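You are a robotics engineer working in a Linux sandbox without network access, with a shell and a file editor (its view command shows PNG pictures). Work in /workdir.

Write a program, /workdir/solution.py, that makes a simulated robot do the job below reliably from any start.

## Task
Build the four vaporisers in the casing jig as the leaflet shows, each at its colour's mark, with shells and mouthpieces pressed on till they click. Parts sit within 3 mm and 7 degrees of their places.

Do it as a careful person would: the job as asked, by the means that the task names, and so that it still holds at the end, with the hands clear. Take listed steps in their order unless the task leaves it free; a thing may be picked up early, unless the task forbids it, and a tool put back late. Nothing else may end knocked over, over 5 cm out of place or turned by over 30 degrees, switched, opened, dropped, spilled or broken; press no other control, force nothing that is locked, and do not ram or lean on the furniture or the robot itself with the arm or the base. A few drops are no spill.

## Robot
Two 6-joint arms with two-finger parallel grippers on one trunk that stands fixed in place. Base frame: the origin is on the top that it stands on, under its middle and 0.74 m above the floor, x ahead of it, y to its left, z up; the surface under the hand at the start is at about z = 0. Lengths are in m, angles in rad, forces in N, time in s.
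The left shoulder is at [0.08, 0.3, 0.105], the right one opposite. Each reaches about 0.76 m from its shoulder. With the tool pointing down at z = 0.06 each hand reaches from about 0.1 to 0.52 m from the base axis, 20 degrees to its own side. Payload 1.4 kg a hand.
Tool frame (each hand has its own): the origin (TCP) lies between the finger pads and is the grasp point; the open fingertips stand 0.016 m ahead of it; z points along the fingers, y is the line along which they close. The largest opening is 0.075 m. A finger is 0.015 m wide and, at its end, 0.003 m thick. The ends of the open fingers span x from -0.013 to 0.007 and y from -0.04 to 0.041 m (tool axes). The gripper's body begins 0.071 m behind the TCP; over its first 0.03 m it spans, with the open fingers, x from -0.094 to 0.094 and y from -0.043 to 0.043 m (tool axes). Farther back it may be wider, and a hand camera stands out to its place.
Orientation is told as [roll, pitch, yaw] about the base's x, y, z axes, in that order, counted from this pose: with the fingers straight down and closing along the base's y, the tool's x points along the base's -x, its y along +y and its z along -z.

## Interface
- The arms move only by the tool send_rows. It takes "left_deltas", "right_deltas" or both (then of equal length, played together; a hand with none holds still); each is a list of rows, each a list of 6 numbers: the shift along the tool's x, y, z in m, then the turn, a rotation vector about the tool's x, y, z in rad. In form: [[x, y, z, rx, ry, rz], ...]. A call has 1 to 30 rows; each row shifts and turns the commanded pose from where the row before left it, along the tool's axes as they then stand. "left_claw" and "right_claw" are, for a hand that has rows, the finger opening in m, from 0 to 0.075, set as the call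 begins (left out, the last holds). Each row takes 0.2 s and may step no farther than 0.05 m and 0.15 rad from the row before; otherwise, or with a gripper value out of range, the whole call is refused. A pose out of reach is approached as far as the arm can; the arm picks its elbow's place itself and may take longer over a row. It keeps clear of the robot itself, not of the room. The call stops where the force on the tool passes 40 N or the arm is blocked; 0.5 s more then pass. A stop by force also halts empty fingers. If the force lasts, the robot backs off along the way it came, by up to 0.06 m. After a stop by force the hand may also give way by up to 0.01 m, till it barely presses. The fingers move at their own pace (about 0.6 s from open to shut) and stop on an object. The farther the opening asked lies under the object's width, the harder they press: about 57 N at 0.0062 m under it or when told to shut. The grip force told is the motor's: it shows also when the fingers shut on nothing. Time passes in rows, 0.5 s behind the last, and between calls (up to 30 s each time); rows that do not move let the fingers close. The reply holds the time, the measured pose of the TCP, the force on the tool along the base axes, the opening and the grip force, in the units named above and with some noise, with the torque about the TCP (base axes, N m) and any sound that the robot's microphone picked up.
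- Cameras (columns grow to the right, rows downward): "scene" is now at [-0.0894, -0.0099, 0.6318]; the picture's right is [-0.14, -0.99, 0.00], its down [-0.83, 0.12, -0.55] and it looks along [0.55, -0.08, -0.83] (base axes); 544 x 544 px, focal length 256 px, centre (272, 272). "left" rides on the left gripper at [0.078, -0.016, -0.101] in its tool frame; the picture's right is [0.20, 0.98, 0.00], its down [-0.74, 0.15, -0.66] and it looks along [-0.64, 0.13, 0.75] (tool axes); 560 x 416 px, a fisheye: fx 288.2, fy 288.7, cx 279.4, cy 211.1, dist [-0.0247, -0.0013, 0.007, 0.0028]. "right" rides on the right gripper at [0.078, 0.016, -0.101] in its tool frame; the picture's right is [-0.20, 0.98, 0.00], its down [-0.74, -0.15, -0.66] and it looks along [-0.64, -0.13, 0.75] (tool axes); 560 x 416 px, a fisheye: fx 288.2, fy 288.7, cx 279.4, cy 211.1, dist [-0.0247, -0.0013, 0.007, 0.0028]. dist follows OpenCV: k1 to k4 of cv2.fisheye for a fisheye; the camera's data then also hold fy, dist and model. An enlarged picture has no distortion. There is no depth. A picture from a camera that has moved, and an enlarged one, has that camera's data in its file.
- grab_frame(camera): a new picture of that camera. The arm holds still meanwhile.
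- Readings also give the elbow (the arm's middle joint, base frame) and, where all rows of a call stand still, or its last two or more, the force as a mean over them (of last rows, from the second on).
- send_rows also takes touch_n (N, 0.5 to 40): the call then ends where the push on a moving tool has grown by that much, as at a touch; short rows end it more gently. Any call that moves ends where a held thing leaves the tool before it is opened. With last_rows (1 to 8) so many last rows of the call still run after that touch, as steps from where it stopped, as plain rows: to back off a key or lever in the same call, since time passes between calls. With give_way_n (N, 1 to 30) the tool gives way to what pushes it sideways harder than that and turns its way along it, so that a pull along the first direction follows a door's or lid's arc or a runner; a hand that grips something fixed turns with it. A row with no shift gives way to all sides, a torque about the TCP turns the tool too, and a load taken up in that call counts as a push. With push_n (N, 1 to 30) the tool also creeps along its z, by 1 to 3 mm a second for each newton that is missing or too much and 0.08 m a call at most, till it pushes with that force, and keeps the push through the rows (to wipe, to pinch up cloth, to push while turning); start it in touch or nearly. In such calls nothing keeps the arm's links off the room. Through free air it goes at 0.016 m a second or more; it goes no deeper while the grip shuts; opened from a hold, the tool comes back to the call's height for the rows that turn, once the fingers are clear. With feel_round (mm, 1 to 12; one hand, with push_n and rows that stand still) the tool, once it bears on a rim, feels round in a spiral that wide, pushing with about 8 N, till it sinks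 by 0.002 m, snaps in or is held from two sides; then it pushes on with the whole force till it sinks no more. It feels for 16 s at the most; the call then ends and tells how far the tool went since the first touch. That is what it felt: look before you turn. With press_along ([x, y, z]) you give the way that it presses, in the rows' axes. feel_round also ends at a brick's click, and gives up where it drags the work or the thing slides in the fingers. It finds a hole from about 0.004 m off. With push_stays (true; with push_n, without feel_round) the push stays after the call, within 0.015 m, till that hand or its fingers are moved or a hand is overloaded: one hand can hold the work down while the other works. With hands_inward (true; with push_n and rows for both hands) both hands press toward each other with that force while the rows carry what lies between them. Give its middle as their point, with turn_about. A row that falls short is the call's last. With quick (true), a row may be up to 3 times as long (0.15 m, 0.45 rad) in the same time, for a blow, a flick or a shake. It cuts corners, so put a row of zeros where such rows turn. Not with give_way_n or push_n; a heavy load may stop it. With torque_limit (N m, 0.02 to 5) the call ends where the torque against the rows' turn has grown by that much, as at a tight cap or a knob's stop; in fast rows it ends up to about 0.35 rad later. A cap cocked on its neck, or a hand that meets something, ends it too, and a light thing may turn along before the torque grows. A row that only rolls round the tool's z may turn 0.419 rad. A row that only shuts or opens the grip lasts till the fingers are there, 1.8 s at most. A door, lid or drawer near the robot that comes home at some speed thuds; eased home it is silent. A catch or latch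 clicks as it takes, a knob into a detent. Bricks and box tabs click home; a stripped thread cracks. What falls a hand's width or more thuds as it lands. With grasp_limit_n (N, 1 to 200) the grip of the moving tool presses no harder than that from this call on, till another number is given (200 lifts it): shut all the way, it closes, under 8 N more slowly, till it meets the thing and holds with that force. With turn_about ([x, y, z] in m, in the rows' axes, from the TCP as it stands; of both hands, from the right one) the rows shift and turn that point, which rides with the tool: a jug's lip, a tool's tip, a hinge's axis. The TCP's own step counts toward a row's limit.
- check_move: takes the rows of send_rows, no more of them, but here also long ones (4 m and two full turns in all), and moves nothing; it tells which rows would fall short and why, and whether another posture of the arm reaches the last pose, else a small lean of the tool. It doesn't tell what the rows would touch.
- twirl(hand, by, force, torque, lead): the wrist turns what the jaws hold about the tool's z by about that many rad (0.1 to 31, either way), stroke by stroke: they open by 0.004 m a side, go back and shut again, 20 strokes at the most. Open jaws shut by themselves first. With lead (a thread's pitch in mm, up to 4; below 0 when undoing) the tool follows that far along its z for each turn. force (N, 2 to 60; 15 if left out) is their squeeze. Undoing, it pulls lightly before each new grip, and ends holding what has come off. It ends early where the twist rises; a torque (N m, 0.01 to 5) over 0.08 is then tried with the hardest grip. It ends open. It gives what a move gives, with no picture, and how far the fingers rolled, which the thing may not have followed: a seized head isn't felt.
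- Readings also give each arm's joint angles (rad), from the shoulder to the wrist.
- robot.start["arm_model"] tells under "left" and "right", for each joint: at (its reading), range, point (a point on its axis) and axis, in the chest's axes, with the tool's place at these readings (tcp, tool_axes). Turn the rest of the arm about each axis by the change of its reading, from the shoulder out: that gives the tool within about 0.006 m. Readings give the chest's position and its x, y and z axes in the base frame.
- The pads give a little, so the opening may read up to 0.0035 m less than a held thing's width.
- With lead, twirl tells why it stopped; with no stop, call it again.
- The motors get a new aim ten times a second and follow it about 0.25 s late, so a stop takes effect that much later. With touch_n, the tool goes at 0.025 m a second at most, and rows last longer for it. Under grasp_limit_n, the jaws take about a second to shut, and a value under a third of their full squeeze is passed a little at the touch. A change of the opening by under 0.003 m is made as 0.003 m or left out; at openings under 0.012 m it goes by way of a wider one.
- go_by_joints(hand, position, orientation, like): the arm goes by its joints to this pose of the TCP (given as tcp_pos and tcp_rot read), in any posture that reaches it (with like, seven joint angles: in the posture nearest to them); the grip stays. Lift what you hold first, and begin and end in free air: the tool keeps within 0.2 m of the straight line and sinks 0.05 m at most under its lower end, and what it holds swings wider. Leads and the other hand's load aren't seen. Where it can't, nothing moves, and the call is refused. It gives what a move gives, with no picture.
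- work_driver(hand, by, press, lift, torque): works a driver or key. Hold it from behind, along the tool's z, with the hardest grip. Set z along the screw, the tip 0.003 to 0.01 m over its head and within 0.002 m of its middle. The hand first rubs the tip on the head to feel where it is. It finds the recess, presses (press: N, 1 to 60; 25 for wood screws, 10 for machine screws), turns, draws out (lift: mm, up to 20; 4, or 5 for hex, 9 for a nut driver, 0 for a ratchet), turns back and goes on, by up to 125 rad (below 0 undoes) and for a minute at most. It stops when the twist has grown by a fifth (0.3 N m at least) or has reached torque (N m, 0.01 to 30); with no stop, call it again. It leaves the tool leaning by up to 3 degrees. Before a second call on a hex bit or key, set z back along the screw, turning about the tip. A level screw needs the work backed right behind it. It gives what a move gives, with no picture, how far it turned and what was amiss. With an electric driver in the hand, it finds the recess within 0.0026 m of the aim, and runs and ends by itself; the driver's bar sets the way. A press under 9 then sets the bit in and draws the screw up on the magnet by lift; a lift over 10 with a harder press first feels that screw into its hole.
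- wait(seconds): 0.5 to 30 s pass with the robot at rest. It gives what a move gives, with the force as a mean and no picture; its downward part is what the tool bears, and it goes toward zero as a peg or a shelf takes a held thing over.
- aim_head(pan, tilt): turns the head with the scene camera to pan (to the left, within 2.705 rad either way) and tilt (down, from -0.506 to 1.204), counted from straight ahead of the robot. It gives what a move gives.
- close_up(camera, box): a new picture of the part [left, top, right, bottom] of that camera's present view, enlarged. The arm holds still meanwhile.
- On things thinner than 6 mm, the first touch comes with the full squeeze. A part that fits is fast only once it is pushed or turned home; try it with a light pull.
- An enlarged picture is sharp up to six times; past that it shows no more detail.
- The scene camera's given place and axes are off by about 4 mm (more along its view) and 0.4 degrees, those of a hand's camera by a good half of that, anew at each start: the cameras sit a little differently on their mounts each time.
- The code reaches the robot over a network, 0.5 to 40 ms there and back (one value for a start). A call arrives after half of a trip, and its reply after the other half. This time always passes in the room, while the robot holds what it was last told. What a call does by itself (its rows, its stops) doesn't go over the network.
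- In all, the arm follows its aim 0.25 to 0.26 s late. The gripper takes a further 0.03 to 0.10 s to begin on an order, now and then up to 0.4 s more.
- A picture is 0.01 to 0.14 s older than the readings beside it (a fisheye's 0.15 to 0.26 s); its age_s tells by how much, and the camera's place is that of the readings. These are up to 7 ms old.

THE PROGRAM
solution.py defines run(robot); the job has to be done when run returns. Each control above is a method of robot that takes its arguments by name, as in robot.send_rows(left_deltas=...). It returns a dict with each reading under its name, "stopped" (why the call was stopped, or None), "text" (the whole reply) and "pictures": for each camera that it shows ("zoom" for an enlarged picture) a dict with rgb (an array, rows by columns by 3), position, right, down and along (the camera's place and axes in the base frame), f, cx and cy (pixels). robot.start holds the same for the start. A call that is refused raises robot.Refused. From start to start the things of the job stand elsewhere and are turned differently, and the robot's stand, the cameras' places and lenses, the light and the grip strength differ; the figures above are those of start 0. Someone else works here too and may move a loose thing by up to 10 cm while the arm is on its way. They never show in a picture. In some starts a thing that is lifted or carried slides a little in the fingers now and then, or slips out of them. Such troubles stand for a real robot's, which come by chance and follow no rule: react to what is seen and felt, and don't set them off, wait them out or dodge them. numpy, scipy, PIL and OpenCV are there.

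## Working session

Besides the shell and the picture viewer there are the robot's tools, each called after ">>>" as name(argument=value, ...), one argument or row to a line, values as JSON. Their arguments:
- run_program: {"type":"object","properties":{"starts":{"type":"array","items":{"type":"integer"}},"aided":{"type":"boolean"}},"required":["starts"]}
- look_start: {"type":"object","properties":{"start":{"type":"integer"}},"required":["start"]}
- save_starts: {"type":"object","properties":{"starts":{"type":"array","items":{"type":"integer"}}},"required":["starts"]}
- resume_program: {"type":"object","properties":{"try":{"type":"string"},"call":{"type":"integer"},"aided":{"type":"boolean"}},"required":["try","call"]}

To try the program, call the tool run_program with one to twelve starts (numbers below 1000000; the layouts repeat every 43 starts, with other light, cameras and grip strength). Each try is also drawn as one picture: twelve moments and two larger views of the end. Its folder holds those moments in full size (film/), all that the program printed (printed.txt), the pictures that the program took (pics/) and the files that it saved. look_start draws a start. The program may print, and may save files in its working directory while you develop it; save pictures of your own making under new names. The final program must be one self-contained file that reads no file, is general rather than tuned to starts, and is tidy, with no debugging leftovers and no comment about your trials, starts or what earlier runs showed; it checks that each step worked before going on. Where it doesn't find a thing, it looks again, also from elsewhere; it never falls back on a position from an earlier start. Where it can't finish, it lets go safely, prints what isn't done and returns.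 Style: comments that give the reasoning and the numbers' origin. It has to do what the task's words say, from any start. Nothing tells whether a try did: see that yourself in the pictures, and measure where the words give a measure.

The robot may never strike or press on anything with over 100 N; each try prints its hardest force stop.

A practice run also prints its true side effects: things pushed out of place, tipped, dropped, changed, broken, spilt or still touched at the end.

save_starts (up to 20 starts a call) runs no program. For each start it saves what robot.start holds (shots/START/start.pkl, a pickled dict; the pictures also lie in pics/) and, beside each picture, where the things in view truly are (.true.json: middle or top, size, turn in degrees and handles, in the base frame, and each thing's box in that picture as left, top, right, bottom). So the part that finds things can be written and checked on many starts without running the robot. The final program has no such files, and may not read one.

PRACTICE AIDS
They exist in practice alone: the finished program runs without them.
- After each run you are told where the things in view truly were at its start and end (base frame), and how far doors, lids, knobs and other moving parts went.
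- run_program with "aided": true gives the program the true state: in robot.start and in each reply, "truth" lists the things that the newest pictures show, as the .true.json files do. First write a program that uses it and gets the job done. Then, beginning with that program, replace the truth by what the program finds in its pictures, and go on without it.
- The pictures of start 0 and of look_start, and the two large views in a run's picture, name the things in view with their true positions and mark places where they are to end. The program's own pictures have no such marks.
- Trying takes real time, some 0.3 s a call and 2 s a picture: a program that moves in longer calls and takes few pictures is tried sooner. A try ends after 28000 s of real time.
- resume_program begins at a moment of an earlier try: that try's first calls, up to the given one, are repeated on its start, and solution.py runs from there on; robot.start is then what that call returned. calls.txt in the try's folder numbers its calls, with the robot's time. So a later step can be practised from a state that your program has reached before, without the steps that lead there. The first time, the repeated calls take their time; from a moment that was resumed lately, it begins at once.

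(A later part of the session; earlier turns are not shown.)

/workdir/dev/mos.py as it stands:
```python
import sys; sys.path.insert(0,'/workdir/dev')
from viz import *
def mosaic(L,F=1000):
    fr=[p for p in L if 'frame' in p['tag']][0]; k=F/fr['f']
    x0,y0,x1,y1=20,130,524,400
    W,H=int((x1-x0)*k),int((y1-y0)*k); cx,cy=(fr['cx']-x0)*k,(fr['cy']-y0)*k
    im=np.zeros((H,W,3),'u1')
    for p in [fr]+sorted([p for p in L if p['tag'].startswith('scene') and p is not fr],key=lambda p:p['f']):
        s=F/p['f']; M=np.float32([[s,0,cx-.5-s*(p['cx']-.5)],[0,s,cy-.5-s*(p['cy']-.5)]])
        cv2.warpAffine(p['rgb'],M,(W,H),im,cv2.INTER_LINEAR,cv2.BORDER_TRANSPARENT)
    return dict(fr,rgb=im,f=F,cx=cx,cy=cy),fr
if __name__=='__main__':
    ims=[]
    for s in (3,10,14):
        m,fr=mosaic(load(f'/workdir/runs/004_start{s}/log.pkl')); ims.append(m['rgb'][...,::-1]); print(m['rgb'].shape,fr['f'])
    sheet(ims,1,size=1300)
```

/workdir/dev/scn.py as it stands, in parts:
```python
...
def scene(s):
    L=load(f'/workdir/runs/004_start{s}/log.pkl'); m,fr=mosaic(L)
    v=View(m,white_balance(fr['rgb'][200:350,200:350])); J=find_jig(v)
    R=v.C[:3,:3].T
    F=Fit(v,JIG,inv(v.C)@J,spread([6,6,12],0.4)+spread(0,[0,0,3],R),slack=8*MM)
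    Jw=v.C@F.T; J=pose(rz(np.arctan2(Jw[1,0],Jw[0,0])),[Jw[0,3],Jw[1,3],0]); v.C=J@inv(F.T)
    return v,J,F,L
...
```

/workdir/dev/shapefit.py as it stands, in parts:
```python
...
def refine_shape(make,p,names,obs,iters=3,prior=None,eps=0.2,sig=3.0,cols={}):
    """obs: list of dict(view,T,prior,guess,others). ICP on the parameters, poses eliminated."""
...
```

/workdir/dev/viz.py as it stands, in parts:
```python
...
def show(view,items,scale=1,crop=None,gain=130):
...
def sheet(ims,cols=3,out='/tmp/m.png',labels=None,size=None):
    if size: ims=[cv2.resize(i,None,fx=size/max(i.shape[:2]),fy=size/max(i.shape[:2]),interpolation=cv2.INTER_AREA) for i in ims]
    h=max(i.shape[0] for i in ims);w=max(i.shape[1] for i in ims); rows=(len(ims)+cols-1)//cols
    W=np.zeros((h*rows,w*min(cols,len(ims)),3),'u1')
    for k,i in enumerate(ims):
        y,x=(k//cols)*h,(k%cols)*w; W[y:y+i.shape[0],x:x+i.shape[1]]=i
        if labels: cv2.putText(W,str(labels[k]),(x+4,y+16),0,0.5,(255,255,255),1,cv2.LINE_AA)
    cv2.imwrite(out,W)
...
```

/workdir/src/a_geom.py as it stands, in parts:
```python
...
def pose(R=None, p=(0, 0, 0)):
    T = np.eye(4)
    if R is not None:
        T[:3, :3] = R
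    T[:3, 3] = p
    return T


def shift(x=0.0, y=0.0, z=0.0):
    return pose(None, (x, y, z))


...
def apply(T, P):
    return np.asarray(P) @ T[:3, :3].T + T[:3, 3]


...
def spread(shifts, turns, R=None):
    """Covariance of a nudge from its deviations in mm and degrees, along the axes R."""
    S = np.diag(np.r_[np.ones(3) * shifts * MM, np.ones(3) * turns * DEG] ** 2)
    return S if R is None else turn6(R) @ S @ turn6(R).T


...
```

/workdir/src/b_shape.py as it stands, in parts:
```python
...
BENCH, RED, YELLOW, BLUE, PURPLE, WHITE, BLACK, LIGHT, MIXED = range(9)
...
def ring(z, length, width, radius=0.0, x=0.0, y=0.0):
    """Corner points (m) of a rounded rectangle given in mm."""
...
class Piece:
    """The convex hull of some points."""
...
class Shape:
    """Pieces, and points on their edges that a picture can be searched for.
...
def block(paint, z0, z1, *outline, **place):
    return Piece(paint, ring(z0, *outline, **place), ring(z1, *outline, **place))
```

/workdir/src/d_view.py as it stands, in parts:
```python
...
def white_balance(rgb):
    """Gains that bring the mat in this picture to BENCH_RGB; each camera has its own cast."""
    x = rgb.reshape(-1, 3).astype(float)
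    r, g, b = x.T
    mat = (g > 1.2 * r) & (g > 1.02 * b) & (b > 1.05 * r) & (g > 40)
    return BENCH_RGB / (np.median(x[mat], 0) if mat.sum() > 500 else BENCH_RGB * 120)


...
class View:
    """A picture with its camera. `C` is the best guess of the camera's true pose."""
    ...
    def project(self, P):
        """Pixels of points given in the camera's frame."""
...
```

```bash
cd /workdir && cat >> dev/models.py <<'E'
RACK_P=dict(L=240.,W=32.,t=3.,pitch=62.,sl=43.,sw=28.,sh=16.,sr=3.)
def make_rack(p=RACK_P):
    return Shape([block(BLACK,0,p['t'],p['L'],p['W'])]+[block(BLACK,p['t'],p['sh'],p['sl'],p['sw'],p['sr'],x=(k-1.5)*p['pitch']) for k in range(4)],spacing=3*MM)
HAND_P=dict(L=60.,W=18.,z0=90.,z1=102.,r=4.)
def make_handle(p=HAND_P): return Shape([block(BLUE,p['z0'],p['z1'],p['W'],p['L'],p['r'])])
LEAF_P=dict(W=424.,y=100.,z=280.)
def make_leaf(p=LEAF_P): return Shape([Piece(WHITE,ring(0,p['W'],2,y=1),ring(p['z'],p['W'],2,y=p['y']+1))],spacing=5*MM)
E
cat > /tmp/c.py <<'E'
import sys; sys.path.insert(0,'/workdir/dev')
from scn import *
from models import *
from shapefit import refine_shape
S=[scene(s)+(s,) for s in (0,1,2,3,5,6,7,10,11,12,13,14)]
pickle.dump([(v.C,J,s) for v,J,F,L,s in S],open('/tmp/scn.pkl','wb'))
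ims=[]
for name,make,P,at,sd,names in (('rack',make_rack,RACK_P,(0,112,0),(15,4),'L W t pitch sl sw sh'),('handle',make_handle,HAND_P,(-420,42,0),(15,4),'L W z1'),('leaf',make_leaf,LEAF_P,(0,220,0),(15,2),'W y')):
    obs=[]
    for v,J,F,L,s in S:
        G=inv(v.C)@J@shift(*np.array(at)*MM); pr=spread([sd[0],sd[0],0.5],[0.1,0.1,sd[1]],v.C[:3,:3].T)
        F=Fit(v,make(P),G,pr,slack=30*MM); obs.append(dict(view=v,T=F.T,guess=G,prior=pr,J=J,s=s))
    p=refine_shape(make,P,names.split(),obs,8,sig=20)
    for o in obs: e=gap(pose(),inv(o['J'])@o['view'].C@o['T']); print(name,o['s'],round(o['F'].support,2),(e*[1e3,1e3,1e3,57,57,57]).round(1))
    for o in obs[:3]:
        u=o['view'].project(apply(o['T'],make(p).corners)); ims.append(show(o['view'],[(make(p),o['T'])],1.5,np.maximum(np.r_[u.min(0)-40,u.max(0)+40],0)))
sheet(ims,3,size=550)
E
python3 /tmp/c.py
```

```text
support 0.627 rms mm 0.311 12
support 0.647 rms mm 0.287 12
support 0.721 rms mm 0.3 12
support 0.724 rms mm 0.181 12
support 0.718 rms mm 0.177 12
support 0.721 rms mm 0.208 12
support 0.721 rms mm 0.177 12
support 0.717 rms mm 0.289 12
{'L': (243.58, 0.32), 'W': (36.87, 0.34), 't': (0.05, 0.07), 'pitch': (62.18, 0.11), 'sl': (45.87, 0.28), 'sw': (20.83, 1.07), 'sh': (16.52, 0.65)}
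rack 0 0.68 [  7.8 111.7   0.    0.    0.   -0. ]
rack 1 0.73 [  7.6 112.    0.1   0.    0.   -0.1]
rack 2 0.71 [  7.5 111.8   0.1   0.    0.    0. ]
rack 3 0.68 [ -1.3 111.6  -0.    0.    0.   -0. ]
rack 5 0.6 [ -0.4 112.3  -0.1   0.    0.   -0. ]
rack 6 0.75 [  7.7 111.8   0.    0.   -0.    0. ]
rack 7 0.75 [  0.4 111.8   0.2   0.    0.   -0. ]
rack 10 0.78 [ 26.7 123.    0.1   0.    0.    4.5]
rack 11 0.74 [  7.6 111.8   0.1   0.    0.    0. ]
rack 12 0.75 [  0.5 111.8   0.2   0.    0.    0.1]
rack 13 0.68 [ -0.3 111.8   0.2   0.   -0.    0. ]
rack 14 0.76 [  0.6 111.6   0.1   0.    0.   -0.1]
support 0.479 rms mm 0.448 12
support 0.518 rms mm 0.424 12
support 0.562 rms mm 0.413 12
support 0.619 rms mm 0.426 12
support 0.751 rms mm 0.386 12
support 0.974 rms mm 0.375 12
support 0.994 rms mm 0.162 12
support 0.994 rms mm 0.147 12
{'L': (55.2, 0.06), 'W': (15.29, 0.06), 'z1': (111.3, 0.07)}
handle 0 1.0 [-419.8   44.8   -0.1   -0.     0.    -0.1]
handle 1 1.0 [-421.2   45.8    0.1    0.     0.    -0. ]
handle 2 0.99 [-421.6   45.8    0.1    0.     0.    -0.1]
handle 3 1.0 [-416.9   45.3    0.    -0.    -0.1   -0.2]
handle 5 1.0 [-417.    45.1    0.2   -0.    -0.1   -0.1]
handle 6 1.0 [-421.    44.8   -0.    -0.     0.    -0.3]
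handle 7 0.93 [-423.    46.1    0.1    0.     0.    -0. ]
handle 10 1.0 [-421.1   45.5   -0.     0.     0.    -0.1]
handle 11 1.0 [-420.9   44.9    0.1    0.    -0.    -0.2]
handle 12 1.0 [-422.7   45.6    0.     0.     0.     0.1]
handle 13 1.0 [-420.6   45.9    0.1   -0.    -0.     0.9]
handle 14 1.0 [-422.6   46.2   -0.    -0.     0.    -0. ]
support 0.535 rms mm 0.271 12
support 0.538 rms mm 0.274 12
support 0.538 rms mm 0.273 12
support 0.541 rms mm 0.273 12
support 0.544 rms mm 0.274 12
support 0.546 rms mm 0.274 12
support 0.549 rms mm 0.274 12
support 0.553 rms mm 0.275 12
{'W': (423.51, 0.4), 'y': (112.0, 3.72)}
leaf 0 0.54 [-12.5 221.1  -0.   -0.    0.   -0.6]
leaf 1 0.61 [  2.8 221.2   0.   -0.    0.   -0.1]
leaf 2 0.49 [ -2.5 220.7  -0.   -0.   -0.   -0. ]
leaf 3 0.6 [-18.4 214.   -0.1  -0.    0.   -1.1]
leaf 5 0.68 [  2.5 221.6  -0.2  -0.    0.    0.1]
leaf 6 0.35 [ -1.9 220.1  -0.   -0.   -0.    0.1]
leaf 7 0.53 [  6.1 218.9  -0.   -0.   -0.    0. ]
leaf 10 0.57 [ -2.5 220.5  -0.   -0.   -0.    0.1]
leaf 11 0.5 [ -1.8 222.5  -0.   -0.    0.    0. ]
leaf 12 0.57 [ -1.2 221.4  -0.3  -0.   -0.   -0. ]
leaf 13 0.65 [  2.8 220.9  -0.1  -0.    0.    0.1]
leaf 14 0.54 [ -1.9 220.2  -0.   -0.   -0.   -0.1]
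```

View /tmp/m.png

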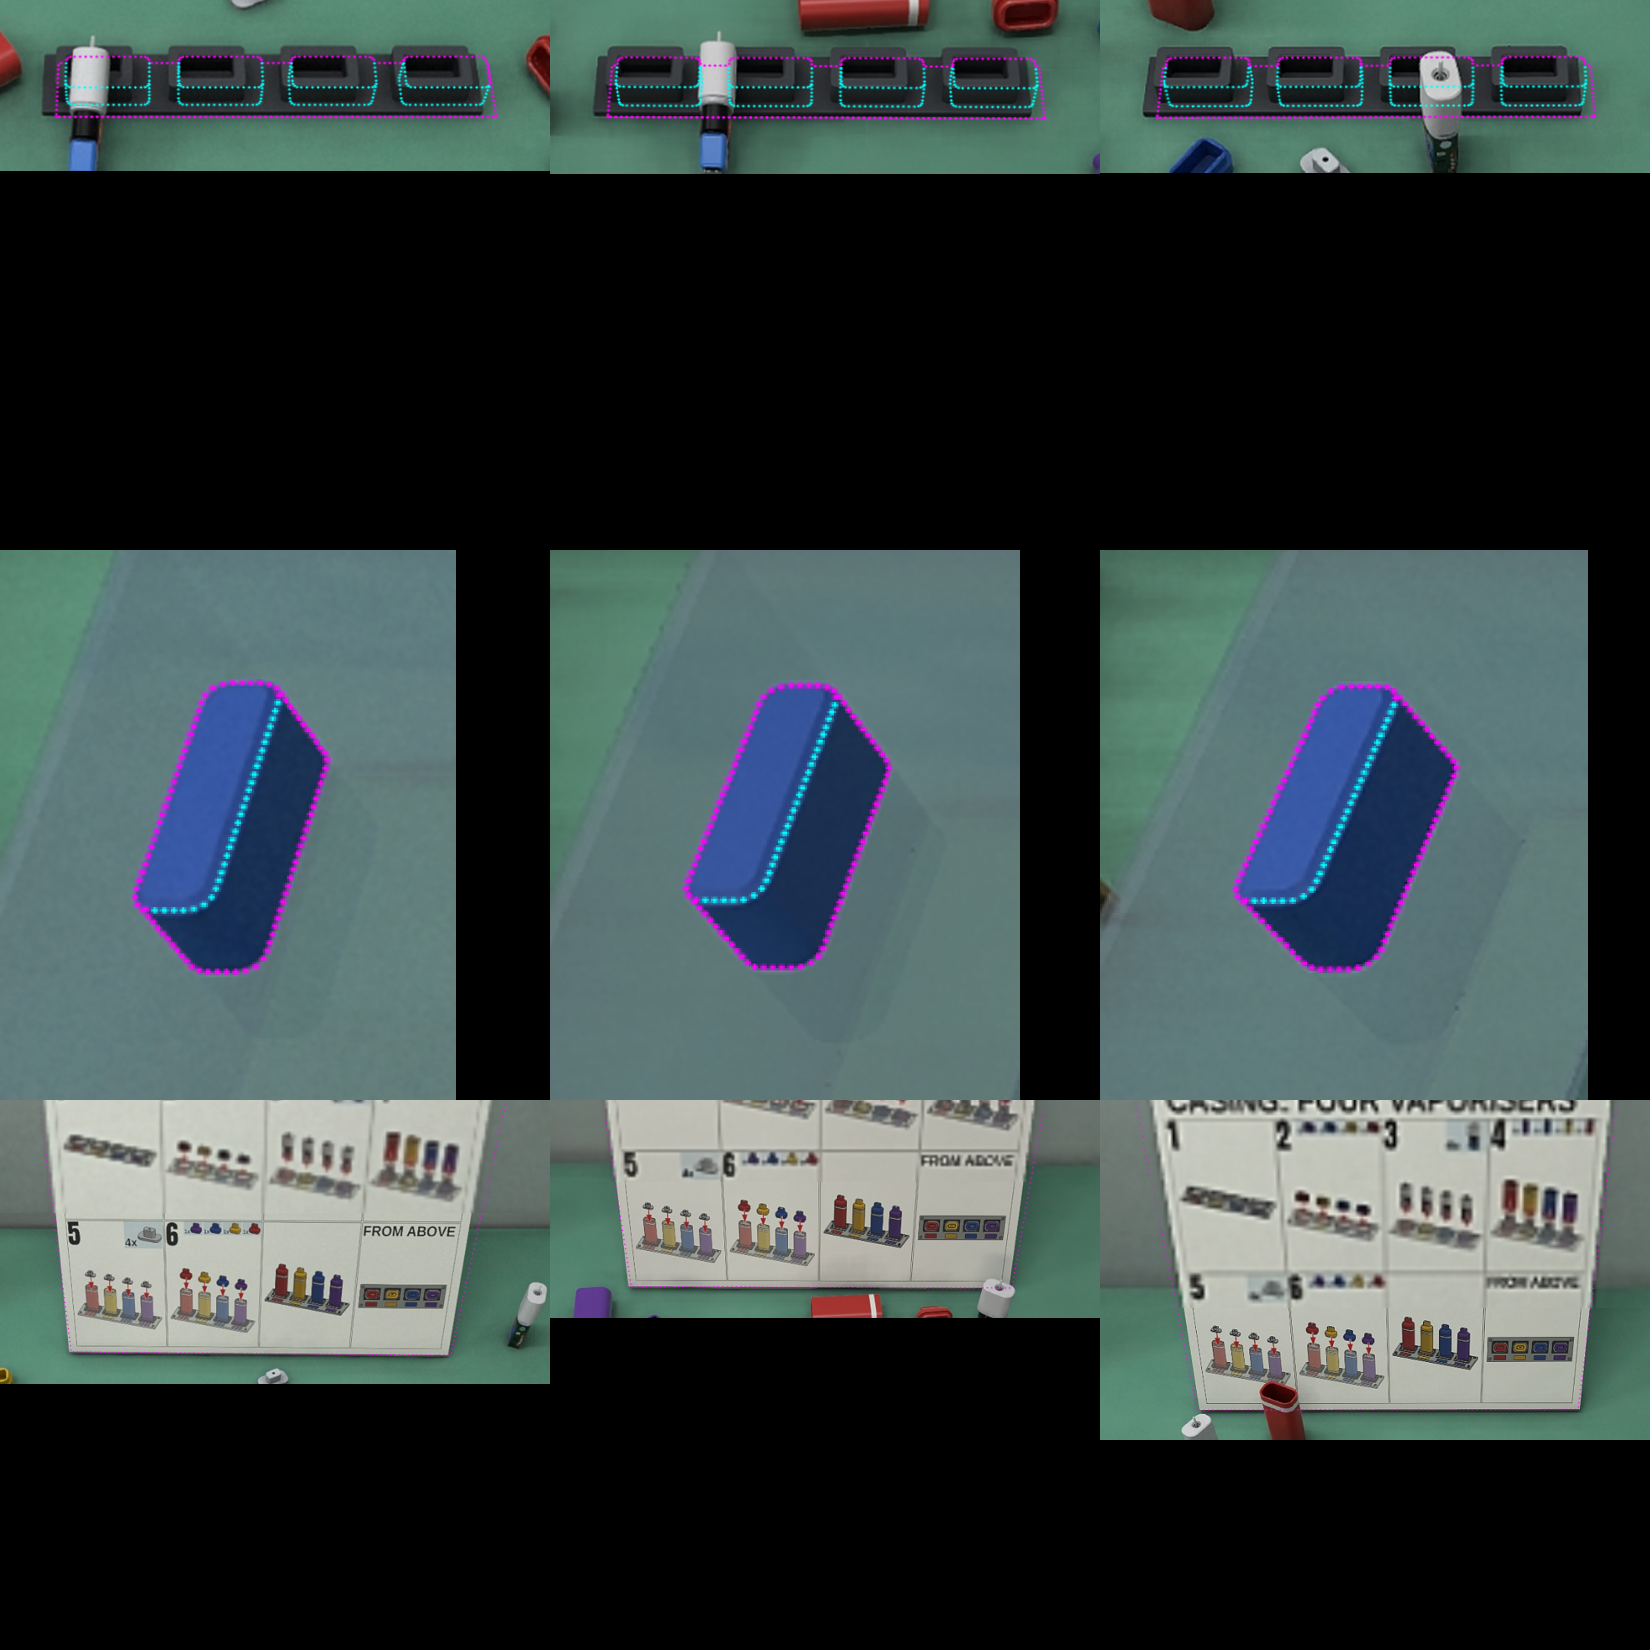

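```bash
cd /workdir && cat > /tmp/c.py <<'E'
import sys; sys.path.insert(0,'/workdir/dev')
from scn import *
from models import *
from shapefit import refine_shape
S=[scene(s)+(s,) for s in (0,3,5,7,10,12,13,14)]
ims=[]
RACK_P.update(L=240,W=38,t=4,sl=42,sw=28,sh=22); LEAF_P.update(y=165,z=270)
for name,make,P,at,sd,names in (('rack',make_rack,RACK_P,(0,112,0),(15,4),'L W t pitch sl sw sh'),('leaf',make_leaf,LEAF_P,(0,220,0),(15,2),'W y z')):
    obs=[]
    for v,J,F,L,s in S:
        if name=='leaf':
            fr=[p for p in L if 'frame' in p['tag']][0]; v=View(fr,white_balance(fr['rgb'][200:350,200:350]),v.C)
        G=inv(v.C)@J@shift(*np.array(at)*MM); pr=spread([sd[0],sd[0],0.5],[0.1,0.1,sd[1]],v.C[:3,:3].T)
        F=Fit(v,make(P),G,pr,slack=30*MM); obs.append(dict(view=v,T=F.T,guess=G,prior=pr,J=J,s=s))
    p=refine_shape(make,P,names.split(),obs,8,sig=20)
    for o in obs: e=gap(pose(),inv(o['J'])@o['view'].C@o['T']); print(name,o['s'],round(o['F'].support,2),(e*[1e3,1e3,1e3,57,57,57]).round(1))
    for o in obs[:2]:
        u=o['view'].project(apply(o['T'],make(p).corners)); ims.append(show(o['view'],[(make(p),o['T'])],3,np.maximum(np.r_[u.min(0)-20,u.max(0)+20],0)))
sheet(ims,2,size=700)
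E
python3 /tmp/c.py | grep -v ^supp
```

```text
{'L': (243.73, 0.28), 'W': (39.54, 0.55), 't': (4.12, 0.66), 'pitch': (61.88, 0.08), 'sl': (41.97, 0.12), 'sw': (27.31, 0.68), 'sh': (19.68, 0.63)}
rack 0 0.95 [  0.  113.7  -0.1  -0.    0.    0. ]
rack 3 0.86 [ -0.1 113.5   0.   -0.   -0.   -0. ]
rack 5 0.86 [  0.1 114.    0.3   0.   -0.1  -0.1]
rack 7 1.0 [ -0.1 113.9  -0.1  -0.   -0.   -0.1]
rack 10 0.94 [ 19.1 124.5  -0.1   0.    0.    4.5]
rack 12 1.0 [  0.  114.    0.    0.   -0.    0.1]
rack 13 0.96 [  0.1 113.8   0.2   0.   -0.    0. ]
rack 14 1.0 [  0.1 113.7  -0.2  -0.   -0.   -0.1]
{'W': (423.35, 0.71), 'y': (158.67, 10.41), 'z': (273.36, 16.47)}
leaf 0 0.36 [-15.4 220.4  -0.1  -0.    0.   -0.7]
leaf 3 0.36 [-19.3 212.8  -0.1  -0.    0.   -1. ]
leaf 5 0.35 [  1.6 220.9   0.    0.   -0.   -0.2]
leaf 7 0.36 [  7.6 217.9  -0.   -0.   -0.   -0.1]
leaf 10 0.35 [ -0.4 219.9  -0.   -0.   -0.   -0.2]
leaf 12 0.34 [ -0.4 220.4   0.1   0.    0.    0.1]
leaf 13 0.36 [  1.7 220.2   0.1   0.   -0.    0.3]
leaf 14 0.36 [ -0.4 218.9  -0.   -0.   -0.    0. ]
```

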